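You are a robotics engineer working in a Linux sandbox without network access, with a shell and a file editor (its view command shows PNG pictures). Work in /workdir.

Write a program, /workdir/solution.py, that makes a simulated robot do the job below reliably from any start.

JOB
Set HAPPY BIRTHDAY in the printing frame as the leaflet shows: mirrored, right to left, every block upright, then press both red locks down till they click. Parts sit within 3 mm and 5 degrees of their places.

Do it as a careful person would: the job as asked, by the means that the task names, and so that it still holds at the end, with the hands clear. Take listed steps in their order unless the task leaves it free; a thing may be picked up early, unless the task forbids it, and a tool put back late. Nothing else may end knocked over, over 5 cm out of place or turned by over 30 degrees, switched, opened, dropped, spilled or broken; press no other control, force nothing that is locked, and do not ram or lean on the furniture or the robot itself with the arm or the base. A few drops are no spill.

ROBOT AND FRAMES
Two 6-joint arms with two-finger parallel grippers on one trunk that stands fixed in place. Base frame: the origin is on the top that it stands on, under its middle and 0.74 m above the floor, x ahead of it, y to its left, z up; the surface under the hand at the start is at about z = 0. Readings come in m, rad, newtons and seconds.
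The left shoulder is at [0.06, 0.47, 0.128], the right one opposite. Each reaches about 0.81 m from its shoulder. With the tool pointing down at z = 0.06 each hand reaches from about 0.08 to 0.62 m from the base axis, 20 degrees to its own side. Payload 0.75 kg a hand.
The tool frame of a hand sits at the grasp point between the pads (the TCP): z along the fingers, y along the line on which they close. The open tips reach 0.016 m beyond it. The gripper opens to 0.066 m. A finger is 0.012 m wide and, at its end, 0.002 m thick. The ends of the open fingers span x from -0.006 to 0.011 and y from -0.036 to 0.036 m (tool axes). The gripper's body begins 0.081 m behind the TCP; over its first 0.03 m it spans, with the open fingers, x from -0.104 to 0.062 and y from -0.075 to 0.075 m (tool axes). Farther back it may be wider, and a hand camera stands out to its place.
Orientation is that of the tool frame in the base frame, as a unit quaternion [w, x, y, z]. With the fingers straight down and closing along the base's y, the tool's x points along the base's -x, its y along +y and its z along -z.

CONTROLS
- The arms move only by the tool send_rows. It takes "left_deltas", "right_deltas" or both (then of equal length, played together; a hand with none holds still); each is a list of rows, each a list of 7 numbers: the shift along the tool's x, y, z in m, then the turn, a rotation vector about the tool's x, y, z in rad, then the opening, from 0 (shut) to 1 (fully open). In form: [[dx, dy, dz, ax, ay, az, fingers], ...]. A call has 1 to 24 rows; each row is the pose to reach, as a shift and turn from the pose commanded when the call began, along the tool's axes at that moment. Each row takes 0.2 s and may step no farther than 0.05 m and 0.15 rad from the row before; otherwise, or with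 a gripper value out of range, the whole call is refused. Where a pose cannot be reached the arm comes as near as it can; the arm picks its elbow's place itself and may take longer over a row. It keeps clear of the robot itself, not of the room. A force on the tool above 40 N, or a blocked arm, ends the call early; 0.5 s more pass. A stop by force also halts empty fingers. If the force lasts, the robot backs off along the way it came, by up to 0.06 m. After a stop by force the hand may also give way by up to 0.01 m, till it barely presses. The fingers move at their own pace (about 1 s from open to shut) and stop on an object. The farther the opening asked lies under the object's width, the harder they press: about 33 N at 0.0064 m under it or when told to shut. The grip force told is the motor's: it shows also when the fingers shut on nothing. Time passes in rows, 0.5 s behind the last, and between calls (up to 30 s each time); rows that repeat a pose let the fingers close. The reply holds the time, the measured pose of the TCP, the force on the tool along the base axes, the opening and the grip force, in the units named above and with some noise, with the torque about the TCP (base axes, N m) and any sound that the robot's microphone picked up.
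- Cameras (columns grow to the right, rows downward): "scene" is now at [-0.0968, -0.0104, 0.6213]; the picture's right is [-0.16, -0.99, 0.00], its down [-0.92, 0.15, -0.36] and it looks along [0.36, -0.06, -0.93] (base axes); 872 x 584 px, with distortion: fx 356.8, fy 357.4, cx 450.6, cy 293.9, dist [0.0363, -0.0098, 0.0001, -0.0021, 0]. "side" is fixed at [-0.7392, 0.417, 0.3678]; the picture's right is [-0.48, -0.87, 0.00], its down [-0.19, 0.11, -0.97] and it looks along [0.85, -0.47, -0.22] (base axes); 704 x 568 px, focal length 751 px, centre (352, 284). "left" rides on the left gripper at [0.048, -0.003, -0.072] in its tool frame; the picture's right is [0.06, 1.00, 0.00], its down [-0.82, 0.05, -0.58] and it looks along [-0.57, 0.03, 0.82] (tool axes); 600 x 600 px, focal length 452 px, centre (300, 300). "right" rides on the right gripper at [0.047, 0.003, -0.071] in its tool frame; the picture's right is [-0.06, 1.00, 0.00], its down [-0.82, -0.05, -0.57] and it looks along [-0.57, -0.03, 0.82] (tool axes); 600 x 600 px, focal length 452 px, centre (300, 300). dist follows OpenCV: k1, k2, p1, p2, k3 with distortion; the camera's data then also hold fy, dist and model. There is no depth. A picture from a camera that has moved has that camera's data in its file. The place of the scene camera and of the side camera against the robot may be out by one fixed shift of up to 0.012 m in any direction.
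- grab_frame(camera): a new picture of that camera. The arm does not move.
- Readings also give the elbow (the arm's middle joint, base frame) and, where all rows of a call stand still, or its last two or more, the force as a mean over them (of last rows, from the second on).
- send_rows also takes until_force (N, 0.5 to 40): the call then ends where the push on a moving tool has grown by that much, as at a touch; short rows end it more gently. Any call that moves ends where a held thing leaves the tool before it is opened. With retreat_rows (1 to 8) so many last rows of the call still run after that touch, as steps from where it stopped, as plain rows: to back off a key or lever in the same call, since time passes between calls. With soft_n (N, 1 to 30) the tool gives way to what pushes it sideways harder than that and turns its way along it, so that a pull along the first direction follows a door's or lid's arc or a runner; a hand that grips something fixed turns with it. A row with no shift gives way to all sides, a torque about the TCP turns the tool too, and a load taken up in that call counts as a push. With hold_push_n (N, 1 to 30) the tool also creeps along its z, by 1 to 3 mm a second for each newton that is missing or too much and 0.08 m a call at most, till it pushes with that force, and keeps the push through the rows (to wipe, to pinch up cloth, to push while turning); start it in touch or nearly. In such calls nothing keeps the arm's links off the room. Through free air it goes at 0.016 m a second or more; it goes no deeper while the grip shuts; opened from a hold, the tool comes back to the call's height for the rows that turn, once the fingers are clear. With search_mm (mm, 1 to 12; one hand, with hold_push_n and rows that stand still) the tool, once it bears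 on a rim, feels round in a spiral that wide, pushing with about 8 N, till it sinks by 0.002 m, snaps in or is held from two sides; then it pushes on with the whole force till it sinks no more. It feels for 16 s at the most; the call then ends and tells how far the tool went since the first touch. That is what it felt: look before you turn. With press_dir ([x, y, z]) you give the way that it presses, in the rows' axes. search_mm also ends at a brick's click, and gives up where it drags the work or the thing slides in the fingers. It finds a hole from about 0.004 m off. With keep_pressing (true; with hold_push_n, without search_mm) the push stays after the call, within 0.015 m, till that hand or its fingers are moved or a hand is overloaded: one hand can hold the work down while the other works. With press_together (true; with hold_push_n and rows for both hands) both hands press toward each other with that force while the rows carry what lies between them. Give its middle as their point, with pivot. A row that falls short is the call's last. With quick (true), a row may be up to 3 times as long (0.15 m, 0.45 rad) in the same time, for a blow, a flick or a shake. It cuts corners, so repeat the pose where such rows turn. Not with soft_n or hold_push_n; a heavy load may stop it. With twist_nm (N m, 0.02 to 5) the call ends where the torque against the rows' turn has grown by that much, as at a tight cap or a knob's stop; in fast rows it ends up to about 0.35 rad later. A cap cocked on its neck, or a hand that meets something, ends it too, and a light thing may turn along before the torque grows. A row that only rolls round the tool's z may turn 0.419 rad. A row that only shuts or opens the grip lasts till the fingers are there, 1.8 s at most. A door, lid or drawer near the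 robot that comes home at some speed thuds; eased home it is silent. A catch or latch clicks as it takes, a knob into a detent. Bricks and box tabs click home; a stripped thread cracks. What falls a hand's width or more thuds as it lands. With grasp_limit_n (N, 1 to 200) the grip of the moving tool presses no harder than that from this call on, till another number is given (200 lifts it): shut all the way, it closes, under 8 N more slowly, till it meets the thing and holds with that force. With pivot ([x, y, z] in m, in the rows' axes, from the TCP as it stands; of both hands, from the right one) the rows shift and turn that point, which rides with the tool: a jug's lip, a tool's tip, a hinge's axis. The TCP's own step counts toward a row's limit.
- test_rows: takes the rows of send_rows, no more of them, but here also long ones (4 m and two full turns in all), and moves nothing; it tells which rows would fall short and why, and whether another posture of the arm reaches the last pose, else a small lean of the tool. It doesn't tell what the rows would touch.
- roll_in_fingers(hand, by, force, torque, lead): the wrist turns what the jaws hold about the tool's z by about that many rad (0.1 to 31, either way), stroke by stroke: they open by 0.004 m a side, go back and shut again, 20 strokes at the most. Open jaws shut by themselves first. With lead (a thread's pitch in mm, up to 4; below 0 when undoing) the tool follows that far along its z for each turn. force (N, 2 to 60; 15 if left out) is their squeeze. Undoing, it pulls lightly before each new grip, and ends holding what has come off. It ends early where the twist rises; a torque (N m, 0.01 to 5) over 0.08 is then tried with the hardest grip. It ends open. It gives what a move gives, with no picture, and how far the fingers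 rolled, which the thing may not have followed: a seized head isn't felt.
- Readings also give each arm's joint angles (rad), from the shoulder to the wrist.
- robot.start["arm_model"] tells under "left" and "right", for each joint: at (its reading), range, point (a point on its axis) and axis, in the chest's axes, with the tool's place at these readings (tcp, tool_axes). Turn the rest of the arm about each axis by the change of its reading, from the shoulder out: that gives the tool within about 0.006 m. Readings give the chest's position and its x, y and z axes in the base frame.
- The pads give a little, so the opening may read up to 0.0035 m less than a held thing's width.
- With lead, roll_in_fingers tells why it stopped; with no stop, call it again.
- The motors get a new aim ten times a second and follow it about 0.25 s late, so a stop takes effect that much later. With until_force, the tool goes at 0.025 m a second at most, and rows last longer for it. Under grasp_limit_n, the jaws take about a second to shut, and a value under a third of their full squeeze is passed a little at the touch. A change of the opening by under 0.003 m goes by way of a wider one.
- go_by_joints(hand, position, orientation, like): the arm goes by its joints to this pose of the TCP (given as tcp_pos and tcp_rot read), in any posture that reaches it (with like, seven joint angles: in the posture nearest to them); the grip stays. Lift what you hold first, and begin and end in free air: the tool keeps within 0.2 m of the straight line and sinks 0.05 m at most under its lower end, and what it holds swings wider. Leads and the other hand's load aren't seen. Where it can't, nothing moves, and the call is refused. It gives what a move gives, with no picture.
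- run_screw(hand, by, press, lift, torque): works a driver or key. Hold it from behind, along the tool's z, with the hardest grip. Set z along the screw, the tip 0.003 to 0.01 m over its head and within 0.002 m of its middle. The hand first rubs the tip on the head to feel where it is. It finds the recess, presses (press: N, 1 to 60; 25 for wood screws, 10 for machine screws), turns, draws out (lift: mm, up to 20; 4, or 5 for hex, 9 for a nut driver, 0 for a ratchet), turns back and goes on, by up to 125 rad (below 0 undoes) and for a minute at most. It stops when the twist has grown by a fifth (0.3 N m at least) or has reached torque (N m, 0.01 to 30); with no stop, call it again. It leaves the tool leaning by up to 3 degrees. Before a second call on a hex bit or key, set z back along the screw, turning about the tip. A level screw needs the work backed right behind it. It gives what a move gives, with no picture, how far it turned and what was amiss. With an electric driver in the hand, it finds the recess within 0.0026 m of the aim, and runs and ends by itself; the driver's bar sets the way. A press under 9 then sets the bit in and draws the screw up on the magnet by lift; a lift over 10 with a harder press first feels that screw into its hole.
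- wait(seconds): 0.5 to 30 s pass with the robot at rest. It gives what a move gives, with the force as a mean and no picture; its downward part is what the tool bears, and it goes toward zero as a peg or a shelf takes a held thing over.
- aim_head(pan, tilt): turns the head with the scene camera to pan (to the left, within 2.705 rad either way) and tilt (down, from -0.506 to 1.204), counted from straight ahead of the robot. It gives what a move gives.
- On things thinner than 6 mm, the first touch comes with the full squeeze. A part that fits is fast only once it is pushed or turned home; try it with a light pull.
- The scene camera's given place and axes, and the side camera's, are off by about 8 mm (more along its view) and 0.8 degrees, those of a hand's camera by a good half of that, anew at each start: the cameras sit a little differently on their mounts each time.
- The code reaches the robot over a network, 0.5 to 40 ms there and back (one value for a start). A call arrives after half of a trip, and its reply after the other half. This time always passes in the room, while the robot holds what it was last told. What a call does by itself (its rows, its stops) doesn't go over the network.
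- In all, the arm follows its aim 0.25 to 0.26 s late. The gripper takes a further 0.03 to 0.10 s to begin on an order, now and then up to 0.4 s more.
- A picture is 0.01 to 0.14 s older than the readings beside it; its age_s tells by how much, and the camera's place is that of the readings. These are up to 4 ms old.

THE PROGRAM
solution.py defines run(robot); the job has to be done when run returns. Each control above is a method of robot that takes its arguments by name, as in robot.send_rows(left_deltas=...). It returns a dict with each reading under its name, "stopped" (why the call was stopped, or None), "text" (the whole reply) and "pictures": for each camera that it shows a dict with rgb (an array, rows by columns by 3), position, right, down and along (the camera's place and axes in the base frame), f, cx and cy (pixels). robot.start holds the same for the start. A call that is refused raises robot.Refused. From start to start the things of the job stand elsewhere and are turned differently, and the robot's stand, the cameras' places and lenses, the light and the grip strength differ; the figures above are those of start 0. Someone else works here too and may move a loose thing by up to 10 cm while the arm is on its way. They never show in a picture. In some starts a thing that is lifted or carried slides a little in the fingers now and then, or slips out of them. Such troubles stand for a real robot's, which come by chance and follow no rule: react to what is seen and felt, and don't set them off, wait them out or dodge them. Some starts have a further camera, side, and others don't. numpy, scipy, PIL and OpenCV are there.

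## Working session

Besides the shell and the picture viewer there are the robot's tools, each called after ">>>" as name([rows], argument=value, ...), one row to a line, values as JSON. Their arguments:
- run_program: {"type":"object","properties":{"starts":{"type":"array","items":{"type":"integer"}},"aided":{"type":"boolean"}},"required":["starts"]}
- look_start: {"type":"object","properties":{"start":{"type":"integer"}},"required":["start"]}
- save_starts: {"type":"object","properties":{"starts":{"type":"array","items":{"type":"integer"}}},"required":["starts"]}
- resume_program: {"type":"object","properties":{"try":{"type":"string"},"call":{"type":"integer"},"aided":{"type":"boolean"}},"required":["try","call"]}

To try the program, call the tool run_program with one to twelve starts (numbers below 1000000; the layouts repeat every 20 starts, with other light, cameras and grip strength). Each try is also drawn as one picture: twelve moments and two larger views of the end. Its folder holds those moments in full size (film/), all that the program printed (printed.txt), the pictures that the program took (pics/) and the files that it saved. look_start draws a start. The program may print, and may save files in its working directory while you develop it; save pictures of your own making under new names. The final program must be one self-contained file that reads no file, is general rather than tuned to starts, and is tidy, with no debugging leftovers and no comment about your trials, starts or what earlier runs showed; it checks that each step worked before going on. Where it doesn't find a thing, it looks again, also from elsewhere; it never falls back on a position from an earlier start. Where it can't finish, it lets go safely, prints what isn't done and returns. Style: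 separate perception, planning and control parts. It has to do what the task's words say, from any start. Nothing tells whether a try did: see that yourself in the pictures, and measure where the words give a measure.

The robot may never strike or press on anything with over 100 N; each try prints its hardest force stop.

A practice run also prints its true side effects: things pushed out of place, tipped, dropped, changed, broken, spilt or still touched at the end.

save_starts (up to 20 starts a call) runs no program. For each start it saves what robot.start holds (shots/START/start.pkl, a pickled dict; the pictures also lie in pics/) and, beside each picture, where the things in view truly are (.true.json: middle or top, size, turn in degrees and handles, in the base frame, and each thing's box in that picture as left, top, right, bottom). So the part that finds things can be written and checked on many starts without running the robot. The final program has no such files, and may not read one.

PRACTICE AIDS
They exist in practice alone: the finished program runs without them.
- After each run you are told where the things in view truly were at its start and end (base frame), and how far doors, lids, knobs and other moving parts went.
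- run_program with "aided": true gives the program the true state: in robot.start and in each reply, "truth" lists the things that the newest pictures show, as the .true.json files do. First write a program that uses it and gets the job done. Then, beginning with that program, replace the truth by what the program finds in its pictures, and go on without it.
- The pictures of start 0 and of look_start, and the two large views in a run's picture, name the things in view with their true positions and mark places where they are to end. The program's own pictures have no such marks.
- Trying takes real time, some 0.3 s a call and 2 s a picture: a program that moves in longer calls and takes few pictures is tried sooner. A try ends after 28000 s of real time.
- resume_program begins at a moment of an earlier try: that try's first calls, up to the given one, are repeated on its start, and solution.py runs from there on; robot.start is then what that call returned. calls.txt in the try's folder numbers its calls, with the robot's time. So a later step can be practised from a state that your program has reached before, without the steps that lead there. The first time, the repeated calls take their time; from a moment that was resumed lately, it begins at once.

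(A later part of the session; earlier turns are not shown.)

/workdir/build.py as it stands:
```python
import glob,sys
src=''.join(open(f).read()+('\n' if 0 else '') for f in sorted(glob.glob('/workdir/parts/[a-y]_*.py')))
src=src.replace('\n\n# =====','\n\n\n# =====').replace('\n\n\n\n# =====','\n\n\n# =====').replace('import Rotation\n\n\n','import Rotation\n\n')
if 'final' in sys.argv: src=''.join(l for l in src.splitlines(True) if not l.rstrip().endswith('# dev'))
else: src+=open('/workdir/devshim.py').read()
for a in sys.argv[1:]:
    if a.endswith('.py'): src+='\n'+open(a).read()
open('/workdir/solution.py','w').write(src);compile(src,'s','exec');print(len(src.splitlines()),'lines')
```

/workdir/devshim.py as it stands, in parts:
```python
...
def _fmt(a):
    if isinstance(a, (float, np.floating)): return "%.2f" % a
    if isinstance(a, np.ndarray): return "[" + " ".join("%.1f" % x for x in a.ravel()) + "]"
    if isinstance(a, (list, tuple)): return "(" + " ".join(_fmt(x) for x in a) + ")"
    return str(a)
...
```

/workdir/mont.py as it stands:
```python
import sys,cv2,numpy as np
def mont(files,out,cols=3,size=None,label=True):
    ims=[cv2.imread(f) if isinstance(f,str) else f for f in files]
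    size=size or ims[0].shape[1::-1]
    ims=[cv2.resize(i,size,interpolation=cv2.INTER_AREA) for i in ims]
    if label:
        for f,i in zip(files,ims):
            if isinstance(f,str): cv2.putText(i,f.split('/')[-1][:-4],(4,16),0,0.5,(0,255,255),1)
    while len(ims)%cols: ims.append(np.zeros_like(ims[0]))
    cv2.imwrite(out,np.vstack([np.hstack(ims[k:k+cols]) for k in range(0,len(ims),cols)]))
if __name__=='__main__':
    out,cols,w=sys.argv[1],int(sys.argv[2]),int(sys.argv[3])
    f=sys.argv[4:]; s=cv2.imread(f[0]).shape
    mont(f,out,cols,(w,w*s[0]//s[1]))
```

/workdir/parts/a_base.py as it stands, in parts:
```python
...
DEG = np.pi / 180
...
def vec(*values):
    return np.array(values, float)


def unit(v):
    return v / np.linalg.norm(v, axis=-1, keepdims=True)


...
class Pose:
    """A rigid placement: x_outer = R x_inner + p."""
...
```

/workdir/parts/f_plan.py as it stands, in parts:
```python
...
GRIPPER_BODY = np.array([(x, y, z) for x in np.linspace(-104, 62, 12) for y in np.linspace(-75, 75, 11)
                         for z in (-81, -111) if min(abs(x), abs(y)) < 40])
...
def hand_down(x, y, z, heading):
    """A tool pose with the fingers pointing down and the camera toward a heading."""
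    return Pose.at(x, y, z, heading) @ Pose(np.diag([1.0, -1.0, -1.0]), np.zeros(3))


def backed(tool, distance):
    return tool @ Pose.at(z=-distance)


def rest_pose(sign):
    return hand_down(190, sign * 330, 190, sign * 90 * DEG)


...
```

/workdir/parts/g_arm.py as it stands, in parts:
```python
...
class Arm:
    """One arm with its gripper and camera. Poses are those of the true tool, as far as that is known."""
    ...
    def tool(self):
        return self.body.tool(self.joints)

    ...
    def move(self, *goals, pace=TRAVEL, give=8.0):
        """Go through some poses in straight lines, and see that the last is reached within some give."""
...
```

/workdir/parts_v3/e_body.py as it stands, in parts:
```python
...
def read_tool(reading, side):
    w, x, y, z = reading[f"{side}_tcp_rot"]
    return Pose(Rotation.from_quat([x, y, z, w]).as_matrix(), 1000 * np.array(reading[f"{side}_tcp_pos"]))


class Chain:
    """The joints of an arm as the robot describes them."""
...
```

>>> run_program(starts=[1,4,5,6,7,8], aided=true)

```text
start 1: the program ran to its end; ended at 1828 s after 1192 calls; force stops 0; side effects: none; picture: runs/020_start1/film.png
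truly, at the start (base frame, m): printing frame middle [0.156, -0.012, 0.009], turned -91.0 degrees; candle ornament block middle [0.12, -0.235, 0.02], turned -90.0 degrees; letter h block middle [0.18, -0.175, 0.02], turned -88.0 degrees; letter a block middle [0.173, 0.241, 0.02], turned -95.0 degrees; letter p block middle [0.06, -0.175, 0.02], turned -94.0 degrees; letter p block middle [0.06, -0.295, 0.02], turned -87.0 degrees; letter y block middle [0.24, -0.235, 0.02], turned -88.0 degrees; candle ornament block middle [0.115, 0.303, 0.02], turned -92.0 degrees; letter b block middle [0.055, 0.306, 0.02], turned -88.0 degrees; letter i block middle [0.113, 0.243, 0.02], turned -92.0 degrees; letter r block middle [0.12, -0.175, 0.02], turned -84.0 degrees; letter t block middle [0.11, 0.183, 0.02], turned -96.0 degrees; letter h block middle [0.18, -0.235, 0.02], turned -89.0 degrees; letter d block middle [0.175, 0.301, 0.02], turned -92.0 degrees; letter a block middle [0.06, -0.235, 0.02], turned -92.0 degrees; letter y block middle [0.053, 0.246, 0.02], turned -91.0 degrees
truly, at the end (base frame, m): printing frame middle [0.156, -0.012, 0.009], turned -91.0 degrees; candle ornament block middle [0.179, -0.088, 0.02], turned -91.0 degrees; letter h block middle [0.131, -0.017, 0.02], turned -91.0 degrees; letter a block middle [0.132, 0.026, 0.02], turned -91.0 degrees; letter p block middle [0.182, -0.001, 0.02], turned -92.0 degrees; letter p block middle [0.181, -0.02, 0.02], turned -91.0 degrees; letter y block middle [0.182, 0.019, 0.02], turned -91.0 degrees; candle ornament block middle [0.183, 0.044, 0.02], turned -91.0 degrees; letter b block middle [0.129, -0.091, 0.02], turned -91.0 degrees; letter i block middle [0.13, -0.074, 0.02], turned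 -91.0 degrees; letter r block middle [0.13, -0.058, 0.02], turned -91.0 degrees; letter t block middle [0.131, -0.038, 0.02], turned -91.0 degrees; letter h block middle [0.18, -0.063, 0.02], turned -91.0 degrees; letter d block middle [0.132, 0.004, 0.02], turned -91.0 degrees; letter a block middle [0.181, -0.041, 0.02], turned -91.0 degrees; letter y block middle [0.131, 0.051, 0.023], turned -91.0 degrees
row: something holds the right arm back
P in the far row: something holds the right arm back
P in the far row: the fingers didn't get hold of the P
P in the far row: the fingers didn't get hold of the P
INJECT 334 row 6 of 16 [ 0.14 -0.06  0.07] width 0.0
P in the far row: the P has slipped out of the fingers
P in the far row: a pose is out of the right arm's reach
P in the far row: a pose is out of the right arm's reach
P in the far row: a pose is out of the right arm's reach
INJECT 390 row 2 of 9 [ 0.12 -0.08  0.07] width 0.0
P in the far row: the P has slipped out of the fingers
INJECT 464 row 11 of 15 [0.17 0.08 0.07] width 0.0
candles in the far row: the candles has slipped out of the fingers
INJECT 524 row 4 of 4 [ 0.13 -0.08  0.04] width 0.0245
B in the near row: what the hand held has left it
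INJECT 553 row 9 of 22 [0.08 0.15 0.07] width 0.0
B in the near row: the B has slipped out of the fingers
INJECT 635 row 3 of 13 [0.11 0.15 0.07] width 0.0
T in the near row: the T has slipped out of the fingers
INJECT 657 row 1 of 4 [ 0.13 -0.03  0.06] width 0.0
T in the near row: the T has slipped out of the fingers
INJECT 712 row 4 of 5 [ 0.13 -0.03  0.04] width 0.0245
T in the near row: what the hand held has left it
INJECT 760 row 9 of 10 [ 0.13 -0.01  0.07] width 0.0
H in the near row: the H has slipped out of the fingers
INJECT 833 row 1 of 2 [0.13 0.01 0.05] width 0.0245
D in the near row: what the hand held has left it
INJECT 860 row 4 of 6 [0.11 0.3  0.06] width 0.0
D in the near row: the D has slipped out of the fingers
INJECT 882 row 3 of 4 [0.13 0.01 0.05] width 0.0245
D in the near row: what the hand held has left it
INJECT 929 row 3 of 13 [0.16 0.21 0.07] width 0.0
A in the near row: the A has slipped out of the fingers
INJECT 951 row 1 of 4 [0.13 0.03 0.06] width 0.0
A in the near row: the A has slipped out of the fingers
INJECT 976 row 5 of 9 [0.12 0.11 0.07] width 0.0
A in the near row: the A has slipped out of the fingers
INJECT 1046 row 12 of 12 [0.13 0.05 0.07] width 0.0
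Y in the near row: the Y has slipped out of the fingers
INJECT 1099 row 4 of 12 [0.12 0.19 0.07] width 0.0
Y in the near row: the Y has slipped out of the fingers
INJECT 1121 row 1 of 4 [0.13 0.05 0.07] width 0.0
Y in the near row: the Y has slipped out of the fingers
Giving up: the Y in the near row doesn't work out
Not done: set the Y in the near row; set the lock in the far row; set the lock in the near row; press the lock in the far row; press the lock in the near row

start 4: the program ran to its end; ended at 1024 s after 734 calls; force stops 0; side effects: none; picture: runs/020_start4/film.png
truly, at the start (base frame, m): printing frame middle [0.171, -0.009, 0.009], turned -81.0 degrees; candle ornament block middle [0.12, -0.235, 0.02], turned -90.0 degrees; letter h block middle [0.18, -0.175, 0.02], turned -88.0 degrees; letter a block middle [0.181, 0.235, 0.02], turned -90.0 degrees; letter p block middle [0.06, -0.175, 0.02], turned -94.0 degrees; letter p block middle [0.06, -0.295, 0.02], turned -87.0 degrees; letter y block middle [0.24, -0.235, 0.02], turned -88.0 degrees; candle ornament block middle [0.119, 0.292, 0.02], turned -88.0 degrees; letter b block middle [0.059, 0.29, 0.02], turned -84.0 degrees; letter i block middle [0.121, 0.232, 0.02], turned -87.0 degrees; letter r block middle [0.12, -0.175, 0.02], turned -84.0 degrees; letter t block middle [0.123, 0.172, 0.02], turned -91.0 degrees; letter h block middle [0.18, -0.235, 0.02], turned -89.0 degrees; letter d block middle [0.179, 0.295, 0.02], turned -88.0 degrees; letter a block middle [0.06, -0.235, 0.02], turned -92.0 degrees; letter y block middle [0.061, 0.23, 0.02], turned -87.0 degrees
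truly, at the end (base frame, m): printing frame middle [0.171, -0.009, 0.009], turned -81.0 degrees; candle ornament block middle [0.207, -0.079, 0.02], turned -81.0 degrees; letter h block middle [0.204, -0.055, 0.02], turned -81.0 degrees; letter a block middle [0.14, 0.024, 0.02], turned -81.0 degrees; letter p block middle [0.194, 0.007, 0.02], turned -81.0 degrees; letter p block middle [0.197, -0.012, 0.02], turned -81.0 degrees; letter y block middle [0.191, 0.027, 0.02], turned -81.0 degrees; candle ornament block middle [0.187, 0.052, 0.02], turned -81.0 degrees; letter b block middle [0.159, -0.091, 0.02], turned -81.0 degrees; letter i block middle [0.156, -0.075, 0.02], turned -81.0 degrees; letter r block middle [0.153, -0.058, 0.02], turned -81.0 degrees; letter t block middle [0.15, -0.039, 0.02], turned -81.0 degrees; letter h block middle [0.147, -0.019, 0.02], turned -81.0 degrees; letter d block middle [0.144, 0.002, 0.02], turned -81.0 degrees; letter a block middle [0.2, -0.033, 0.02], turned -81.0 degrees; letter y block middle [0.137, 0.047, 0.02], turned -81.0 degrees
INJECT 72 row 4 of 4 [ 0.2  -0.05  0.05] width 0.0206
H in the far row: what the hand held has left it
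INJECT 106 row 5 of 12 [ 0.15 -0.15  0.07] width 0.0
H in the far row: the H has slipped out of the fingers
INJECT 268 row 6 of 6 [ 0.12 -0.18  0.07] width 0.0
R in the near row: the R has slipped out of the fingers
INJECT 324 row 9 of 9 [ 0.15 -0.01  0.07] width 0.0
H in the near row: the H has slipped out of the fingers
H in the near row: the H no longer lies as it did
INJECT 426 row 11 of 17 [0.15 0.07 0.07] width 0.0
D in the near row: the D has slipped out of the fingers
INJECT 470 row 3 of 4 [0.15 0.01 0.05] width 0.0245
D in the near row: what the hand held has left it
INJECT 563 row 12 of 21 [ 0.17 -0.05  0.07] width 0.0
lock in the far row: the lock has slipped out of the fingers
INJECT 590 row 5 of 14 [ 0.2  -0.11  0.07] width 0.0
lock in the far row: the lock has slipped out of the fingers
Both rows are set and locked.

start 5: the program ran to its end; ended at 787 s after 581 calls; force stops 0; side effects: none; picture: runs/020_start5/film.png
truly, at the start (base frame, m): printing frame middle [0.147, 0.011, 0.009], turned -89.0 degrees; candle ornament block middle [0.123, -0.24, 0.02], turned -90.0 degrees; letter h block middle [0.183, -0.18, 0.02], turned -88.0 degrees; letter a block middle [0.18, 0.235, 0.02], turned -93.0 degrees; letter p block middle [0.063, -0.18, 0.02], turned -94.0 degrees; letter p block middle [0.063, -0.3, 0.02], turned -86.0 degrees; letter y block middle [0.243, -0.24, 0.02], turned -88.0 degrees; candle ornament block middle [0.12, 0.295, 0.02], turned -90.0 degrees; letter b block middle [0.06, 0.295, 0.02], turned -86.0 degrees; letter i block middle [0.12, 0.235, 0.02], turned -89.0 degrees; letter r block middle [0.123, -0.18, 0.02], turned -84.0 degrees; letter t block middle [0.12, 0.175, 0.02], turned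 -94.0 degrees; letter h block middle [0.183, -0.24, 0.02], turned -89.0 degrees; letter d block middle [0.18, 0.295, 0.02], turned -90.0 degrees; letter a block middle [0.063, -0.24, 0.02], turned -92.0 degrees; letter y block middle [0.06, 0.235, 0.02], turned -89.0 degrees
truly, at the end (base frame, m): printing frame middle [0.147, 0.011, 0.009], turned -89.0 degrees; candle ornament block middle [0.173, -0.063, 0.02], turned -89.0 degrees; letter h block middle [0.122, 0.005, 0.02], turned -89.0 degrees; letter a block middle [0.121, 0.048, 0.02], turned -89.0 degrees; letter p block middle [0.171, 0.024, 0.02], turned -89.0 degrees; letter p block middle [0.172, 0.005, 0.02], turned -89.0 degrees; letter y block middle [0.171, 0.044, 0.02], turned -89.0 degrees; candle ornament block middle [0.171, 0.069, 0.02], turned -89.0 degrees; letter b block middle [0.124, -0.068, 0.02], turned -89.0 degrees; letter i block middle [0.123, -0.052, 0.02], turned -89.0 degrees; letter r block middle [0.123, -0.035, 0.02], turned -89.0 degrees; letter t block middle [0.122, -0.015, 0.02], turned -89.0 degrees; letter h block middle [0.173, -0.038, 0.02], turned -89.0 degrees; letter d block middle [0.122, 0.026, 0.02], turned -89.0 degrees; letter a block middle [0.172, -0.016, 0.02], turned -89.0 degrees; letter y block middle [0.12, 0.071, 0.02], turned -89.0 degrees
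INJECT 88 row 1 of 4 [ 0.18 -0.01  0.04] width 0.0244
A in the far row: what the hand held has left it
INJECT 146 row 2 of 6 [ 0.07 -0.17  0.04] width 0.0
P in the far row: the P has slipped out of the fingers
INJECT 164 row 1 of 4 [0.17 0.03 0.06] width 0.0
P in the far row: the P has slipped out of the fingers
INJECT 210 row 1 of 6 [ 0.07 -0.24  0.03] width 0.0244
P in the far row: what the hand held has left it
INJECT 234 row 3 of 6 [ 0.07 -0.24  0.05] width 0.0
P in the far row: the P has slipped out of the fingers
INJECT 269 row 12 of 17 [0.18 0.01 0.06] width 0.0244
Y in the far row: what the hand held has left it
candles in the far row: the candles no longer lies as it did
Both rows are set and locked.

start 6: the program ran to its end; ended at 1302 s after 809 calls; force stops 0; side effects: none; picture: runs/020_start6/film.png
truly, at the start (base frame, m): printing frame middle [0.145, 0.014, 0.009], turned -92.0 degrees; candle ornament block middle [0.12, -0.235, 0.02], turned -90.0 degrees; letter h block middle [0.18, -0.175, 0.02], turned -88.0 degrees; letter a block middle [0.179, 0.238, 0.02], turned -94.0 degrees; letter p block middle [0.06, -0.175, 0.02], turned -94.0 degrees; letter p block middle [0.06, -0.295, 0.02], turned -87.0 degrees; letter y block middle [0.24, -0.235, 0.02], turned -88.0 degrees; candle ornament block middle [0.121, 0.299, 0.02], turned -91.0 degrees; letter b block middle [0.061, 0.3, 0.02], turned -87.0 degrees; letter i block middle [0.119, 0.239, 0.02], turned -91.0 degrees; letter r block middle [0.12, -0.175, 0.02], turned -84.0 degrees; letter t block middle [0.118, 0.179, 0.02], turned -95.0 degrees; letter h block middle [0.18, -0.235, 0.02], turned -89.0 degrees; letter d block middle [0.181, 0.298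, 0.02], turned -91.0 degrees; letter a block middle [0.06, -0.235, 0.02], turned -92.0 degrees; letter y block middle [0.059, 0.24, 0.02], turned -90.0 degrees
truly, at the end (base frame, m): printing frame middle [0.145, 0.014, 0.009], turned -92.0 degrees; candle ornament block middle [0.167, -0.061, 0.02], turned -92.0 degrees; letter h block middle [0.12, 0.009, 0.02], turned -92.0 degrees; letter a block middle [0.121, 0.053, 0.02], turned -92.0 degrees; letter p block middle [0.17, 0.025, 0.02], turned -92.0 degrees; letter p block middle [0.17, 0.006, 0.02], turned -92.0 degrees; letter y block middle [0.17, 0.046, 0.02], turned -92.0 degrees; candle ornament block middle [0.172, 0.071, 0.02], turned -92.0 degrees; letter b block middle [0.117, -0.064, 0.02], turned -92.0 degrees; letter i block middle [0.118, -0.047, 0.02], turned -92.0 degrees; letter r block middle [0.118, -0.031, 0.02], turned -92.0 degrees; letter t block middle [0.119, -0.011, 0.02], turned -92.0 degrees; letter h block middle [0.168, -0.037, 0.02], turned -92.0 degrees; letter d block middle [0.12, 0.031, 0.02], turned -92.0 degrees; letter a block middle [0.169, -0.015, 0.02], turned -92.0 degrees; letter y block middle [0.122, 0.075, 0.02], turned -92.0 degrees
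INJECT 50 row 3 of 6 [ 0.12 -0.24  0.06] width 0.0
candles in the far row: the candles has slipped out of the fingers
INJECT 83 row 7 of 12 [ 0.17 -0.09  0.07] width 0.0
H in the far row: the H has slipped out of the fingers
INJECT 163 row 13 of 19 [ 0.15 -0.05  0.07] width 0.0
P in the far row: the P has slipped out of the fingers
P in the far row: the P can't be gripped as it seems to lie
P in the far row: a pose is out of the right arm's reach
INJECT 251 row 5 of 6 [ 0.06 -0.24  0.07] width 0.0
P in the far row: the P has slipped out of the fingers
INJECT 341 row 8 of 21 [0.08 0.18 0.07] width 0.0
B in the near row: the B has slipped out of the fingers
B in the near row: the B no longer lies as it did
B in the near row: something holds the left arm back
B in the near row: the B no longer lies as it did
INJECT 575 row 1 of 2 [0.12 0.04 0.04] width 0.0208
D in the near row: what the hand held has left it
INJECT 622 row 9 of 12 [0.12 0.07 0.07] width 0.0
A in the near row: the A has slipped out of the fingers
INJECT 713 row 6 of 22 [ 0.13 -0.22  0.07] width 0.0
lock in the far row: the lock has slipped out of the fingers
Both rows are set and locked.

start 7: the program ran to its end; ended at 1353 s after 901 calls; force stops 0; side effects: none; picture: runs/020_start7/film.png
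truly, at the start (base frame, m): printing frame middle [0.178, -0.006, 0.009], turned -89.0 degrees; candle ornament block middle [0.119, -0.243, 0.02], turned -88.0 degrees; letter h block middle [0.177, -0.181, 0.02], turned -86.0 degrees; letter a block middle [0.18, 0.25, 0.02], turned -94.0 degrees; letter p block middle [0.057, -0.186, 0.02], turned -92.0 degrees; letter p block middle [0.062, -0.306, 0.02], turned -84.0 degrees; letter y block middle [0.239, -0.238, 0.02], turned -86.0 degrees; candle ornament block middle [0.121, 0.31, 0.02], turned -91.0 degrees; letter b block middle [0.061, 0.311, 0.02], turned -87.0 degrees; letter i block middle [0.12, 0.25, 0.02], turned -90.0 degrees; letter r block middle [0.117, -0.183, 0.02], turned -82.0 degrees; letter t block middle [0.119, 0.19, 0.02], turned -94.0 degrees; letter h block middle [0.179, -0.241, 0.02], turned -87.0 degrees; letter d block middle [0.181, 0.31, 0.02], turned -91.0 degrees; letter a block middle [0.059, -0.246, 0.02], turned -89.0 degrees; letter y block middle [0.06, 0.251, 0.02], turned -90.0 degrees
truly, at the end (base frame, m): printing frame middle [0.178, -0.006, 0.009], turned -89.0 degrees; candle ornament block middle [0.205, -0.08, 0.02], turned -89.0 degrees; letter h block middle [0.154, -0.012, 0.02], turned -89.0 degrees; letter a block middle [0.152, 0.031, 0.02], turned -89.0 degrees; letter p block middle [0.203, 0.006, 0.02], turned -89.0 degrees; letter p block middle [0.203, -0.013, 0.02], turned -89.0 degrees; letter y block middle [0.202, 0.027, 0.02], turned -89.0 degrees; candle ornament block middle [0.202, 0.052, 0.02], turned -89.0 degrees; letter b block middle [0.155, -0.085, 0.02], turned -89.0 degrees; letter i block middle [0.155, -0.069, 0.02],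 turned -89.0 degrees; letter r block middle [0.155, -0.053, 0.02], turned -89.0 degrees; letter t block middle [0.154, -0.033, 0.02], turned -89.0 degrees; letter h block middle [0.205, -0.056, 0.02], turned -89.0 degrees; letter d block middle [0.153, 0.009, 0.02], turned -89.0 degrees; letter a block middle [0.204, -0.034, 0.02], turned -89.0 degrees; letter y block middle [0.152, 0.054, 0.02], turned -89.0 degrees
INJECT 103 row 4 of 4 [ 0.2  -0.01  0.05] width 0.0243
P in the far row: what the hand held has left it
INJECT 208 row 1 of 4 [ 0.16 -0.08  0.06] width 0.0
B in the near row: the B has slipped out of the fingers
B in the near row: the B has slipped out of the fingers
INJECT 317 row 6 of 6 [0.12 0.19 0.07] width 0.0
T in the near row: the T has slipped out of the fingers
INJECT 368 row 10 of 11 [ 0.15 -0.01  0.07] width 0.0
H in the near row: the H has slipped out of the fingers
INJECT 469 row 11 of 13 [0.16 0.04 0.07] width 0.0
A in the near row: the A has slipped out of the fingers
A in the near row: the A no longer lies as it did
INJECT 506 row 3 of 3 [0.12 0.31 0.06] width 0.0
A in the near row: the A has slipped out of the fingers
INJECT 572 row 2 of 4 [0.2  0.08 0.05] width 0.0
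lock in the far row: the lock has slipped out of the fingers
INJECT 600 row 4 of 6 [0.2  0.07 0.06] width 0.0
lock in the far row: the lock has slipped out of the fingers
INJECT 651 row 11 of 11 [0.21 0.08 0.07] width 0.0
lock in the far row: the lock has slipped out of the fingers
INJECT 681 row 2 of 3 [0.06 0.19 0.06] width 0.0
lock in the far row: the lock has slipped out of the fingers
INJECT 721 row 9 of 11 [0.15 0.08 0.07] width 0.0
lock in the near row: the lock has slipped out of the fingers
INJECT 774 row 2 of 4 [0.15 0.08 0.05] width 0.0
lock in the near row: the lock has slipped out of the fingers
Both rows are set and locked.

start 8: the program ran to its end; ended at 2229 s after 943 calls; force stops 0; side effects: none; picture: runs/020_start8/film.png
truly, at the start (base frame, m): printing frame middle [0.151, -0.004, 0.009], turned -86.0 degrees; candle ornament block middle [0.122, -0.242, 0.02], turned -89.0 degrees; letter h block middle [0.181, -0.181, 0.02], turned -87.0 degrees; letter a block middle [0.172, 0.226, 0.02], turned -95.0 degrees; letter p block middle [0.061, -0.183, 0.02], turned -93.0 degrees; letter p block middle [0.063, -0.303, 0.02], turned -86.0 degrees; letter y block middle [0.242, -0.24, 0.02], turned -87.0 degrees; candle ornament block middle [0.115, 0.288, 0.02], turned -92.0 degrees; letter b block middle [0.055, 0.29, 0.02], turned -89.0 degrees; letter i block middle [0.112, 0.228, 0.02], turned -92.0 degrees; letter r block middle [0.121, -0.182, 0.02], turned -83.0 degrees; letter t block middle [0.11, 0.168, 0.02], turned -96.0 degrees; letter h block middle [0.182, -0.241, 0.02], turned -88.0 degrees; letter d block middle [0.175, 0.286, 0.02], turned -93.0 degrees; letter a block middle [0.062, -0.243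, 0.02], turned -91.0 degrees; letter y block middle [0.052, 0.231, 0.02], turned -91.0 degrees
truly, at the end (base frame, m): printing frame middle [0.151, -0.004, 0.009], turned -86.0 degrees; candle ornament block middle [0.182, -0.077, 0.02], turned -86.0 degrees; letter h block middle [0.181, -0.181, 0.02], turned -87.0 degrees; letter a block middle [0.172, 0.226, 0.02], turned -95.0 degrees; letter p block middle [0.061, -0.183, 0.02], turned -93.0 degrees; letter p block middle [0.063, -0.303, 0.02], turned -86.0 degrees; letter y block middle [0.242, -0.24, 0.02], turned -87.0 degrees; candle ornament block middle [0.115, 0.288, 0.02], turned -92.0 degrees; letter b block middle [0.055, 0.29, 0.02], turned -89.0 degrees; letter i block middle [0.112, 0.228, 0.02], turned -92.0 degrees; letter r block middle [0.121, -0.182, 0.02], turned -83.0 degrees; letter t block middle [0.11, 0.168, 0.02], turned -96.0 degrees; letter h block middle [0.179, -0.049, 0.023], turned -85.0 degrees; letter d block middle [0.175, 0.286, 0.02], turned -93.0 degrees; letter a block middle [0.062, -0.243, 0.02], turned -91.0 degrees; letter y block middle [0.052, 0.231, 0.02], turned -91.0 degrees
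INJECT 79 row 4 of 4 [ 0.19 -0.06  0.04] width 0.0243
H in the far row: what the hand held has left it
INJECT 104 row 11 of 12 [ 0.18 -0.06  0.07] width 0.0
H in the far row: the H has slipped out of the fingers
H in the far row: the H no longer lies as it did
H in the far row: the H no longer lies as it did
H in the far row: the H no longer lies as it did
H in the far row: the H no longer lies as it did
H in the far row: the H no longer lies as it did
H in the far row: the H no longer lies as it did
H in the far row: the H no longer lies as it did
H in the far row: the H no longer lies as it did
H in the far row: the H no longer lies as it did
H in the far row: the H no longer lies as it did
H in the far row: the H no longer lies as it did
H in the far row: the H no longer lies as it did
H in the far row: the H no longer lies as it did
H in the far row: the H no longer lies as it did
H in the far row: the H no longer lies as it did
H in the far row: the H no longer lies as it did
H in the far row: the H no longer lies as it did
H in the far row: the H no longer lies as it did
H in the far row: the H no longer lies as it did
H in the far row: the H no longer lies as it did
H in the far row: the H no longer lies as it did
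H in the far row: the H no longer lies as it did
H in the far row: the H no longer lies as it did
H in the far row: the H no longer lies as it did
H in the far row: the H no longer lies as it did
H in the far row: the H no longer lies as it did
H in the far row: the H no longer lies as it did
Giving up: the H in the far row doesn't work out
Not done: set the H in the far row; set the A in the far row; set the P in the far row; set the P in the far row; set the Y in the far row; set the candles in the far row; set the B in the near row; set the I in the near row; set the R in the near row; set the T in the near row; set the H in the near row; set the D in the near row; set the A in the near row; set the Y in the near row; set the lock in the far row; set the lock in the near row; press the lock in the far row; press the lock in the near row
```

```bash
cd /workdir; f(){ awk -F: -v a=$2 -v b=$3 '$1>=a && $1<=b' runs/$1/notes.txt | grep -v " SET \|  frame\|confirm [A-Za-z]* \(1.00\|0.9\)" | cut -c1-190; echo ----; }; f 020_start8 104 200; grep -n "SETBACK" runs/020_start1/notes.txt | head -14 | cut -c1-150
```

```text
104: INJECT 11 12 [180.0 -54.7 68.1]
105: STOPPED what the hand held has left it 0.00 [188.2 -45.1 68.0]
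105: SETBACK H in the far row the H has slipped out of the fingers
111: ()
111:   bodies (([193.5 284.0 20.0] 0.90) ([187.5 164.0 20.0] 0.86) ([124.5 165.5 20.0] 0.83) ([187.5 -50.5 20.0] 0.77) ([189.0 -49.0 20.0] 0.77))
117:   tumbled H 0.62 0.54 0.88 [185.5 72.8 10.1] -8.68 60.12
123:   tumbled H 0.61 0.54 0.78 [134.8 70.2 7.1] -11.42 62.57
129:   tumbled H 0.88 0.76 1.10 [192.4 -51.4 24.2] 8.67 73.34
129: plan H left 14.27 35.00 lean 57.33 [133.2 -241.4 11.2 7.4 9.7 -74.7]
137:   tumbled H 0.60 0.42 0.42 [178.1 -69.0 40.7] 23.83 103.66
143:   tumbled H 0.60 0.40 0.44 [175.0 -70.3 37.9] 20.42 27.33
143: SETBACK H in the far row the H no longer lies as it did
151: ()
151:   bodies (([190.5 278.0 20.0] 0.85) ([124.5 165.5 20.0] 0.84) ([187.5 162.5 20.0] 0.81) ([73.5 287.0 20.0] 0.77) ([187.5 -47.5 20.0] 0.76))
157:   tumbled H 0.91 0.76 1.28 [192.1 -51.4 23.0] 7.64 73.44
157: plan H left 14.19 35.00 lean 57.44 [133.2 -241.4 11.2 7.5 9.8 -74.7]
165:   tumbled H 0.60 0.46 0.45 [176.5 -70.4 38.2] 20.98 105.27
171:   tumbled H 0.60 0.44 0.43 [178.3 -69.5 39.3] 22.24 104.57
171: SETBACK H in the far row the H no longer lies as it did
179: ()
179:   bodies (([190.5 278.0 20.0] 0.87) ([126.0 168.5 20.0] 0.83) ([187.5 162.5 20.0] 0.80) ([249.0 222.5 20.0] 0.78) ([189.0 -47.5 20.0] 0.76))
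185:   tumbled H 0.92 0.74 1.23 [192.2 -51.2 21.9] 6.33 72.59
185: plan H left 14.01 35.00 lean 56.59 [133.2 -241.5 11.1 6.9 9.0 -74.8]
193:   tumbled H 0.60 0.43 0.43 [178.6 -68.6 41.5] 24.39 105.07
199:   tumbled H 0.61 0.46 0.44 [177.3 -69.7 40.9] 23.76 77.24
199: SETBACK H in the far row the H no longer lies as it did
----
50:65: SETBACK H in the far row what the hand held has left it
68:91: SETBACK H in the far row what the hand held has left it
119:153: SETBACK P in the far row the P has slipped out of the fingers
166:218: SETBACK P in the far row the P has slipped out of the fingers
174:238: SETBACK P in the far row something holds the right arm back
179:250: SETBACK P in the far row something holds the right arm back
184:262: SETBACK P in the far row something holds the right arm back
193:279: SETBACK P in the far row the fingers didn't get hold of the P
205:308: SETBACK P in the far row the fingers didn't get hold of the P
219:335: SETBACK P in the far row the P has slipped out of the fingers
227:353: SETBACK P in the far row a pose is out of the right arm's reach
232:363: SETBACK P in the far row a pose is out of the right arm's reach
237:373: SETBACK P in the far row a pose is out of the right arm's reach
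248:391: SETBACK P in the far row the P has slipped out of the fingers
```

```bash
cd /workdir && f(){ awk -F: -v a=$2 -v b=$3 '$1>=a && $1<=b' runs/$1/notes.txt | grep -v " SET \|  frame\|confirm [A-Za-z]* \(1.00\|0.9\)\|settled [01]" | cut -c1-170; echo ----; }; f 020_start1 218 391;  f 020_start6 163 250; f 020_start6 341 470
```

```text
218: STOPPED what the hand held has left it 0.00 [166.3 -0.1 69.2]
218: SETBACK P in the far row the P has slipped out of the fingers
224: ((L 0.72 [178.4 40.3 7.4]))
224:   bodies (([172.5 30.5 20.0] 0.97) ([172.5 50.0 20.0] 0.81) ([126.0 60.5 20.0] 0.71) ([22.5 299.0 20.0] 0.66) ([22.5 300.5 20.0] 0.66))
230:   tumbled P 0.89 0.70 0.99 [173.4 29.7 19.5] 6.83 89.64
230: plan P right 12.51 28.00 lean 43.64 [51.9 -232.4 11.5 0.0 11.6 -0.0]
236:   tumbled P 0.92 0.69 0.95 [173.4 29.7 19.2] 6.66 89.90
236: plan P right 12.64 28.00 lean 43.90 [51.8 -232.4 11.5 -0.0 11.9 -0.0]
238: SETBACK P in the far row something holds the right arm back
242: plan P right 12.64 28.00 lean 43.90 [51.8 -232.4 11.5 -0.0 11.9 -0.0]
248:   tumbled P 0.91 0.70 0.98 [173.5 29.7 19.3] 6.74 90.26
248: plan P right 12.61 28.00 lean 44.26 [51.8 -232.4 11.6 0.0 12.3 -0.0]
250: SETBACK P in the far row something holds the right arm back
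254: plan P right 12.62 28.00 lean 44.26 [51.8 -232.4 11.6 0.0 12.3 -0.0]
260:   tumbled P 0.90 0.70 0.96 [174.0 31.4 18.6] 7.20 91.11
260: plan P right 14.14 29.40 lean 45.13 [54.2 -229.8 11.1 13.1 0.0 0.0]
262: SETBACK P in the far row something holds the right arm back
266: plan P right 60.83 29.40 lean 91.13 [54.2 -243.9 18.5 0.0 -127.3 -127.3]
272:   tumbled P 0.88 0.70 0.98 [173.4 29.8 19.3] 6.73 89.76
272: plan P right 59.09 33.00 lean 89.76 [54.2 -243.9 21.5 -69.3 69.3 69.3]
275:   confirm P 0.81 [-7.5 0.9 -1.6 0.8 -0.3 -0.1]
279:   width 22.30 20.70 [12.6 -0.9 16.9]
279: SETBACK P in the far row the fingers didn't get hold of the P
287: ()
287:   bodies (([174.0 29.0 20.0] 0.96) ([175.5 60.5 20.0] 0.81) ([126.0 60.5 20.0] 0.69) ([22.5 300.5 20.0] 0.67) ([243.0 155.0 20.0] 0.64))
293:   tumbled P 0.87 0.70 0.98 [173.3 28.3 18.8] 6.25 89.67
293: plan P right 59.33 28.00 lean 89.67 [50.6 -161.4 22.2 58.1 75.7 -58.1]
299:   tumbled P 0.89 0.68 0.96 [173.2 28.2 19.2] 6.39 89.12
299: plan P right 59.40 28.00 lean 89.12 [50.6 -161.4 22.2 58.1 75.7 -58.1]
303:   confirm P 0.73 [-4.4 -1.5 0.7 -0.0 -0.1 -0.5]
307:   settled 2 [-0.4 -0.3 0.2 -0.0 -0.1 0.2]
308:   width 22.30 21.60 [-6.8 0.3 16.3]
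308: SETBACK P in the far row the fingers didn't get hold of the P
316: ()
316:   bodies (([174.0 29.0 20.0] 0.95) ([175.5 62.0 20.0] 0.82) ([22.5 300.5 20.0] 0.70) ([126.0 62.0 20.0] 0.67) ([99.0 305.0 20.0] 0.61))
322:   tumbled P 0.92 0.71 1.00 [173.4 26.9 19.0] 6.40 90.37
322: plan P right 59.12 28.00 lean 90.37 [54.2 -243.9 21.5 -69.3 69.3 69.3]
328:   tumbled P 0.93 0.90 0.96 [175.1 28.4 21.0] 8.32 90.97
328: plan P right 57.88 33.00 lean 90.97 [54.2 -243.9 21.5 -69.3 69.3 69.3]
333:   width 18.00 20.80 [12.6 -0.3 16.2]
334: INJECT 6 16 [138.9 -61.8 72.0]
335: STOPPED what the hand held has left it 0.00 [131.2 -65.9 73.2]
335: SETBACK P in the far row the P has slipped out of the fingers
341: ((L 0.57 [110.9 -55.6 7.4]))
341:   bodies (([123.0 -61.0 20.0] 0.89) ([19.5 309.5 20.0] 0.77) ([172.5 56.0 20.0] 0.71) ([124.5 56.0 20.0] 0.70) ([102.0 42.5 20.0] 0.70))
347:   tumbled P 0.91 0.89 1.17 [118.9 -62.1 23.0] 8.74 89.71
347: plan P right 13.42 29.40 lean 57.67 [53.0 -174.8 11.6 -11.6 1.5 -14.9]
353:   tumbled P 0.94 0.82 1.08 [118.5 -62.0 23.6] 9.86 89.87
353: plan P right 12.26 31.40 lean 57.86 [53.0 -174.8 11.6 -11.8 1.6 -14.9]
353: SETBACK P in the far row a pose is out of the right arm's reach
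357: plan P right 12.27 31.40 lean 57.86 [53.0 -174.8 11.6 -11.8 1.6 -14.9]
363:   tumbled P 0.95 0.84 1.08 [118.9 -62.1 23.1] 8.78 89.69
363: plan P right 13.40 29.40 lean 57.65 [53.0 -174.8 11.6 -11.6 1.5 -14.9]
363: SETBACK P in the far row a pose is out of the right arm's reach
367: plan P right 13.39 29.40 lean 57.65 [53.0 -174.8 11.6 -11.6 1.5 -14.9]
373:   tumbled P 0.94 0.85 1.10 [118.8 -62.0 23.2] 8.87 89.49
373: plan P right 13.18 29.40 lean 57.42 [53.0 -174.7 11.6 -11.4 1.5 -15.0]
373: SETBACK P in the far row a pose is out of the right arm's reach
377: plan P right 62.88 34.00 lean 89.42 [53.6 -184.0 19.2 -90.0 -0.0 0.0]
383:   tumbled P 0.92 0.89 1.15 [118.4 -62.2 24.0] 9.70 89.80
383: plan P right 60.80 29.40 lean 89.77 [53.6 -184.0 19.2 -90.0 -0.0 0.0]
389:   width 24.50 21.60 [13.1 -0.4 15.8]
390: INJECT 2 9 [120.6 -78.7 66.1]
391: STOPPED what the hand held has left it 0.00 [113.9 -79.0 71.4]
391: SETBACK P in the far row the P has slipped out of the fingers
----
163: INJECT 13 19 [153.7 -45.6 70.7]
164: STOPPED what the hand held has left it 0.00 [159.4 -37.3 70.1]
164: SETBACK P in the far row the P has slipped out of the fingers
170: ()
170:   bodies (([132.0 81.5 20.0] 0.74) ([180.0 80.0 20.0] 0.74) ([130.5 -37.0 20.0] 0.71) ([127.5 -50.5 20.0] 0.65) ([271.5 227.0 20.0] 0.64))
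176:   tumbled P 0.71 0.66 0.93 [131.4 91.9 8.5] -6.52 94.16
176: SETBACK P in the far row the P can't be gripped as it seems to lie
184: ((E 0.90 [186.6 183.5 6.1]))
184:   bodies (([130.5 -38.5 20.0] 0.80) ([133.5 -61.0 20.0] 0.66) ([280.5 -226.0 20.0] 0.63) ([144.0 -287.5 20.0] 0.59) ([157.5 -172.0 20.0] 0.57))
190:   tumbled P 0.62 0.50 0.73 [131.3 94.9 12.3] -4.38 65.59
192: ()
192:   bodies (([129.0 -41.5 20.0] 0.80) ([280.5 -230.5 20.0] 0.75) ([282.0 -253.0 20.0] 0.69) ([130.5 -56.5 20.0] 0.63) ([280.5 -146.5 20.0] 0.60))
194: ((E 0.88 [187.1 183.4 6.0]))
194:   bodies (([130.5 -41.5 20.0] 0.81) ([109.5 74.0 20.0] 0.66) ([133.5 -61.0 20.0] 0.62) ([279.0 -221.5 20.0] 0.60) ([54.0 -293.5 20.0] 0.57))
196: ((L 0.92 [247.6 243.2 6.1]) (A 0.92 [186.6 243.5 7.2]) (T 0.91 [126.4 182.2 5.8]) (I 0.92 [126.3 243.1 6.5]) (Y 0.94 [65.5 242.8 5.5]) (lock 1.00 [66.2 182.6 5.7]))
196:   bodies (([130.5 -44.5 20.0] 0.82) ([136.5 -70.0 20.0] 0.67) ([135.0 108.5 20.0] 0.59) ([109.5 77.0 20.0] 0.59) ([180.0 108.5 20.0] 0.58))
198: ((L 0.56 [109.0 -16.4 7.8]))
198:   bodies (([135.0 -40.0 20.0] 0.77) ([132.0 -50.5 20.0] 0.64) ([157.5 -170.5 20.0] 0.59) ([277.5 -214.0 20.0] 0.56) ([58.5 -296.5 20.0] 0.54))
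204:   tumbled P 0.82 0.89 0.89 [129.1 -35.0 22.4] 5.50 150.10
204: plan P right 64.89 33.00 lean 150.45 [118.7 -241.8 26.3 -114.8 -47.6 -89.0]
212:   tumbled P 0.91 0.97 0.98 [123.7 -38.1 24.4] 7.37 148.40
212: plan P right 64.65 33.00 lean 132.68 [54.8 -233.0 25.4 138.6 -0.0 114.9]
218:   width 18.20 22.00 [-3.9 0.4 9.3]
219: SETBACK P in the far row a pose is out of the right arm's reach
231:   sunk 0.00 [-0.3 -0.9 -0.1 -0.7 0.2 0.4 -1.0 -0.1 0.6]
238: plan P right 9.48 33.00 lean 44.00 [129.0 -233.9 11.0 0.0 -12.0 0.0]
244:   tumbled P 0.86 0.75 1.08 [70.2 -231.6 18.7] 5.40 91.15
244: plan P right 9.72 33.00 lean 45.15 [129.2 -233.9 11.3 0.0 -13.2 0.0]
----
341: INJECT 8 21 [75.9 180.7 66.6]
342: STOPPED what the hand held has left it 0.00 [89.8 179.7 68.3]
342: SETBACK B in the near row the B has slipped out of the fingers
348: ((A 0.92 [186.5 243.6 7.3]) (T 0.92 [134.6 183.0 5.7]) (I 0.93 [126.3 243.5 6.4]) (T 0.63 [100.6 168.5 9.5]) (Y 0.92 [66.0 243.5 7.5]) (lock 0.97 [63.1 182.6 4.5]))
348:   bodies (([90.0 176.0 20.0] 0.91) ([108.0 174.5 20.0] 0.59) ([49.5 -146.5 20.0] 0.57) ([156.0 -167.5 20.0] 0.55) ([129.0 107.0 20.0] 0.54))
354:   tumbled B 0.81 0.78 1.08 [90.8 174.9 20.1] 7.49 90.24
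360: plan B left 9.35 34.00 lean 58.24 [123.8 303.5 9.8 0.0 12.2 -0.0]
366:   tumbled B 0.81 0.78 1.08 [90.7 174.8 20.2] 7.54 90.08
366: plan B left 9.31 34.00 lean 58.08 [123.8 303.5 9.7 -0.0 12.1 -0.0]
369:   confirm B 0.82 [2.6 0.2 -0.6 -0.1 -1.1 -0.4]
371:   width 19.10 21.90 [11.8 0.1 22.4]
378:   sunk 15.04 [0.2 0.1 -0.4 0.5 3.5]
380: plan B left 0.83 39.00 lean 0.00 None
383: ((D 0.93 [187.0 303.4 6.1]) (I 0.89 [126.4 242.4 5.9]))
389:   tumbled B 0.24 0.23 0.23 [105.1 287.4 38.0] 20.40 148.86
389: SETBACK B in the near row the B no longer lies as it did
395: ((A 0.91 [187.3 241.4 4.4]) (T 0.92 [134.5 182.9 7.2]) (I 0.88 [126.4 241.8 5.4]) (Y 0.92 [66.1 242.1 5.6]) (lock 0.94 [63.4 181.4 4.9]))
395:   bodies (([70.5 300.5 20.0] 0.84) ([69.0 299.0 20.0] 0.71) ([253.5 333.5 20.0] 0.54) ([46.5 -100.0 20.0] 0.51) ([-39.0 36.5 20.0] 0.51))
401:   tumbled B 0.83 0.92 0.92 [71.1 301.0 18.1] 6.46 179.56
407: plan B left 65.91 39.00 lean 148.09 [134.2 311.4 21.7 -46.6 -112.6 91.1]
413:   tumbled B 0.88 0.91 0.91 [71.1 300.9 18.3] 6.69 179.76
413: plan B left 65.90 39.00 lean 148.02 [134.2 311.4 21.7 96.1 -39.8 -32.2]
423:   settled 6 [-0.1 0.4 -0.0 -1.3 0.7 1.2]
424:   width 24.40 22.30 [8.9 -0.8 7.6]
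433:   sunk 7.52 [0.6 0.3 1.7 -0.2 1.6 1.2 4.3]
435: SETBACK B in the near row something holds the left arm back
445: plan B left 12.01 39.00 lean 58.00 [127.9 305.2 9.2 11.4 -4.7 -44.8]
451:   tumbled B 0.51 0.41 0.66 [146.7 317.7 30.7] 13.16 64.56
457:   tumbled B 0.54 0.37 0.59 [147.2 322.0 13.8] -4.29 31.70
457: SETBACK B in the near row the B no longer lies as it did
463: ((A 0.92 [187.4 240.9 4.0]) (B 0.88 [153.2 314.0 4.6]) (T 0.92 [134.6 182.8 7.6]) (I 0.89 [126.4 241.7 5.8]) (Y 0.92 [66.1 241.9 5.8]) (lock 0.94 [63.0 180.4 4.3]))
469: plan B left 1.73 31.40 lean 0.00 None
----
```

```bash
cd /workdir && cat > t52.py <<'E'
exec(open('dev.py').read())
import re
for run in sorted(glob.glob('runs/020_*')+glob.glob('runs/019_*')):
    d=pickle.load(open(run+'/rec.pkl','rb'));last=-9
    for i,(n,k,r) in enumerate(d['calls']):
        key=[q for q in r if 'out of reach' in q]
        if key:
            s=key[0].split()[0];ch=Chain(d['start'],s);T=read_tool(r,s);w=T(vec(0,0,-195))
            h=T(GRIPPER_BODY)
            if i-last>2:print(run[5:],i+1,s,str(r[key[0]])[:95],_fmt(T.p),'z',_fmt(T.R[:,2]*10),'x',_fmt(T.R[:,0]*10),'reach %.0f'%np.linalg.norm(w-ch.points[1]),'sh %.0f'%np.linalg.norm(h[:,:2]-ch.points[1][:2],axis=1).min(),'tr %.0f'%np.linalg.norm(h[:,:2],axis=1).min(),np.round(r[s+'_joint angles'],1))
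            last=i
for run,cs in (('020_start1',(237,238)),('020_start6',(377,378,379,380,433,435))):
    d=pickle.load(open(f'runs/{run}/rec.pkl','rb'))
    for c in cs:
        n,k,r=d['calls'][c-1];s='left' if 'left_deltas' in k else 'right';T=read_tool(r,s);print(run,c,s,_fmt(T.p),'z',_fmt(T.R[:,2]*10),'x',_fmt(T.R[:,0]*10),r[s+'_force'],r[s+'_moment'],r.get('heard'))
E
python3 t52.py
```

```text
019_start6 219 right row 1 (row 1: the arm would meet the robot's body; short by 0.009 m and 0.0 rad) [64.0 -292.0 76.4] z [0.8 7.0 -7.1] x [-1.1 -7.0 -7.0] reach 98 sh 55 tr 274 [ 1.9 -1.1  0.   3.  -0.5  0.6  0.8]
019_start6 266 right row 1 (row 1: the arm would meet the robot's body; short by 0.009 m and 0.0 rad) [69.7 -301.6 77.1] z [2.6 6.6 -7.0] x [-2.7 -6.5 -7.1] reach 104 sh 44 tr 281 [ 2.4 -1.   0.   3.  -0.9  1.   1.7]
019_start6 280 right row 1 (row 1: the arm would meet the robot's body; short by 0.01 m and 0.0 rad) [70.4 -301.8 76.9] z [2.6 6.6 -7.0] x [-2.6 -6.5 -7.1] reach 103 sh 44 tr 280 [ 2.4 -1.   0.   3.  -0.9  1.   1.7]
019_start6 294 right row 1 (row 1: the arm would meet the robot's body; short by 0.009 m and 0.0 rad) [68.0 -301.0 78.2] z [2.9 6.5 -7.0] x [-2.8 -6.5 -7.1] reach 109 sh 47 tr 278 [ 2.5 -0.9  0.   3.  -0.9  1.1  1.8]
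019_start6 308 right row 1 (row 1: the arm would meet the robot's body; short by 0.009 m and 0.0 rad) [69.7 -300.8 77.1] z [2.7 6.6 -7.1] x [-2.9 -6.4 -7.1] reach 105 sh 46 tr 280 [ 2.4 -1.   0.   3.  -0.9  1.   1.7]
019_start6 322 right row 1 (row 1: the arm would meet the robot's body; short by 0.009 m and 0.0 rad) [70.3 -300.7 77.3] z [2.6 6.6 -7.0] x [-2.8 -6.5 -7.1] reach 103 sh 45 tr 280 [ 2.4 -1.   0.   3.  -0.9  1.   1.7]
019_start6 336 right row 1 (row 1: the arm would meet the robot's body; short by 0.009 m and 0.0 rad) [70.6 -300.8 77.4] z [2.6 6.6 -7.0] x [-2.8 -6.4 -7.1] reach 104 sh 45 tr 281 [ 2.4 -1.   0.   3.  -0.9  1.   1.7]
019_start6 350 right row 1 (row 1: the arm would meet the robot's body; short by 0.011 m and 0.0 rad) [69.7 -301.8 77.1] z [2.5 6.6 -7.0] x [-2.6 -6.5 -7.1] reach 103 sh 43 tr 281 [ 2.4 -1.   0.   3.  -0.9  1.   1.7]
019_start6 364 right row 1 (row 1: the arm would meet the robot's body; short by 0.011 m and 0.0 rad) [68.7 -301.9 77.9] z [2.7 6.6 -7.0] x [-2.8 -6.4 -7.1] reach 106 sh 45 tr 280 [ 2.5 -1.   0.   3.  -0.9  1.1  1.7]
019_start6 378 right row 1 (row 1: the arm would meet the robot's body; short by 0.011 m and 0.0 rad) [68.0 -301.7 77.5] z [2.8 6.6 -7.0] x [-2.7 -6.5 -7.1] reach 106 sh 45 tr 280 [ 2.5 -0.9  0.   3.  -0.9  1.1  1.8]
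019_start6 392 right row 1 (row 1: the arm would meet the robot's body; short by 0.009 m and 0.0 rad) [67.5 -300.2 78.4] z [2.9 6.5 -7.0] x [-2.9 -6.4 -7.1] reach 109 sh 48 tr 278 [ 2.5 -0.9  0.   3.  -0.9  1.1  1.8]
019_start6 406 right row 1 (row 1: the arm would meet the robot's body; short by 0.01 m and 0.0 rad) [70.5 -301.3 77.5] z [2.6 6.6 -7.0] x [-2.8 -6.5 -7.1] reach 103 sh 44 tr 281 [ 2.4 -1.   0.   3.  -0.9  1.   1.7]
019_start6 420 right row 1 (row 1: the arm would meet the robot's body; short by 0.011 m and 0.0 rad) [68.0 -301.7 78.3] z [2.9 6.5 -7.0] x [-2.8 -6.4 -7.2] reach 108 sh 46 tr 280 [ 2.5 -0.9  0.   3.  -0.9  1.1  1.8]
020_start1 238 right row 5 (row 5: the arm would meet the robot's body; short by 0.002 m and 0.052 rad) [134.3 32.5 91.0] z [6.7 1.0 -7.4] x [-6.6 -3.6 -6.5] reach 498 sh 410 tr 19 [ 1.7  0.6  0.   1.4 -0.8  1.3  1.6]
020_start1 250 right row 4 (row 4: the arm would meet the robot's body; short by 0.003 m and 0.07 rad) [134.3 29.2 90.3] z [6.5 1.5 -7.4] x [-6.4 -4.2 -6.5] reach 485 sh 402 tr 16 [ 1.7  0.5  0.   1.5 -0.8  1.2  1.5]
020_start1 262 right row 5 (row 5: the arm would meet the robot's body; short by 0.003 m and 0.07 rad) [133.9 26.4 89.9] z [6.6 2.0 -7.3] x [-6.7 -2.9 -6.8] reach 471 sh 394 tr 14 [ 1.7  0.5  0.   1.6 -0.8  1.1  1.7]
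020_start6 378 left row 3 (row 3: the arm would meet the robot's body; short by 0.003 m and 0.0 rad) [110.8 314.2 47.5] z [7.0 0.6 -7.2] x [-7.2 -0.0 -7.0] reach 197 sh 86 tr 233 [ 2.1 -0.2  0.   2.7 -0.7  1.2  2.5]
020_start6 433 left row 3 (row 3: the arm would meet the robot's body; short by 0.004 m and 0.017 rad) [135.5 293.7 50.5] z [-5.2 -5.4 -6.6] x [4.8 4.5 -7.5] reach 196 sh 101 tr 308 [ 0.4 -0.1  0.   2.7  0.8  1.2 -2.6]
020_start1 237 right [145.4 27.0 93.3] z [5.8 1.9 -8.0] x [-5.5 -6.4 -5.5] [1.1, -4.0, -0.6] [-0.05, 0.02, 0.01] None
020_start1 238 right [134.3 32.5 91.0] z [6.7 1.0 -7.4] x [-6.6 -3.6 -6.5] [0.3, -4.5, 0.8] [0.0, 0.04, 0.08] None
020_start6 377 left [111.0 314.1 48.2] z [7.0 0.6 -7.2] x [-7.2 -0.0 -7.0] [-0.2, -0.7, 1.4] [0.07, -0.03, 0.01] None
020_start6 378 left [110.8 314.2 47.5] z [7.0 0.6 -7.2] x [-7.2 -0.0 -7.0] [0.3, -0.6, 2.7] [0.07, -0.01, 0.05] None
020_start6 379 left [111.4 314.8 46.5] z [7.0 0.5 -7.2] x [-7.2 0.0 -7.0] [0.3, -1.2, -0.2] [0.01, -0.02, 0.06] None
020_start6 380 left [86.6 315.3 73.4] z [7.0 0.6 -7.2] x [-7.2 0.1 -7.0] [0.4, 0.5, -3.0] [-0.07, 0.06, -0.02] None
020_start6 433 left [135.5 293.7 50.5] z [-5.2 -5.4 -6.6] x [4.8 4.5 -7.5] [-2.5, 1.2, 0.6] [0.01, 0.03, 0.03] None
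020_start6 435 left [154.3 300.2 80.0] z [-5.5 -5.3 -6.5] x [5.0 4.1 -7.6] [-0.8, -0.5, -2.8] [0.0, -0.07, 0.0] None
```

```bash
cd /workdir && cat > x7.py <<'E'
def _run(robot):
    arm = Arm(robot, "left"); arm.move(Pose(arm.tool.R, vec(200, 400, 230)), give=30); arm.move(rest_pose(1), give=30)
    def P(p, z, x):
        z = unit(vec(*z)); x = unit(vec(*x) - z * (vec(*x) @ z)); return Pose(np.c_[x, np.cross(z, x), z], vec(*p))
    good = hand_down(60, 300, 27, 90 * DEG)
    for goal in (good, P((111, 314, 32), (7, .6, -7.2), (-7.2, 0, -7)), P((135, 294, 36), (-5.2, -5.4, -6.6), (4.8, 4.5, -7.5)), hand_down(700, 0, 27, 90 * DEG), hand_down(150, -70, 27, -30 * DEG)):
        rows = [[*s[:3] / 1000, *s[3:], 1] for s in [(arm.commanded.inv @ q).step for q in (backed(goal, 70), goal)]]
        r = robot.test_rows(left_deltas=np.array(rows).tolist())
        print({k: v for k, v in r.items() if k != "pictures"})
E
python3 build.py x7.py
```

```text
1991 lines
```

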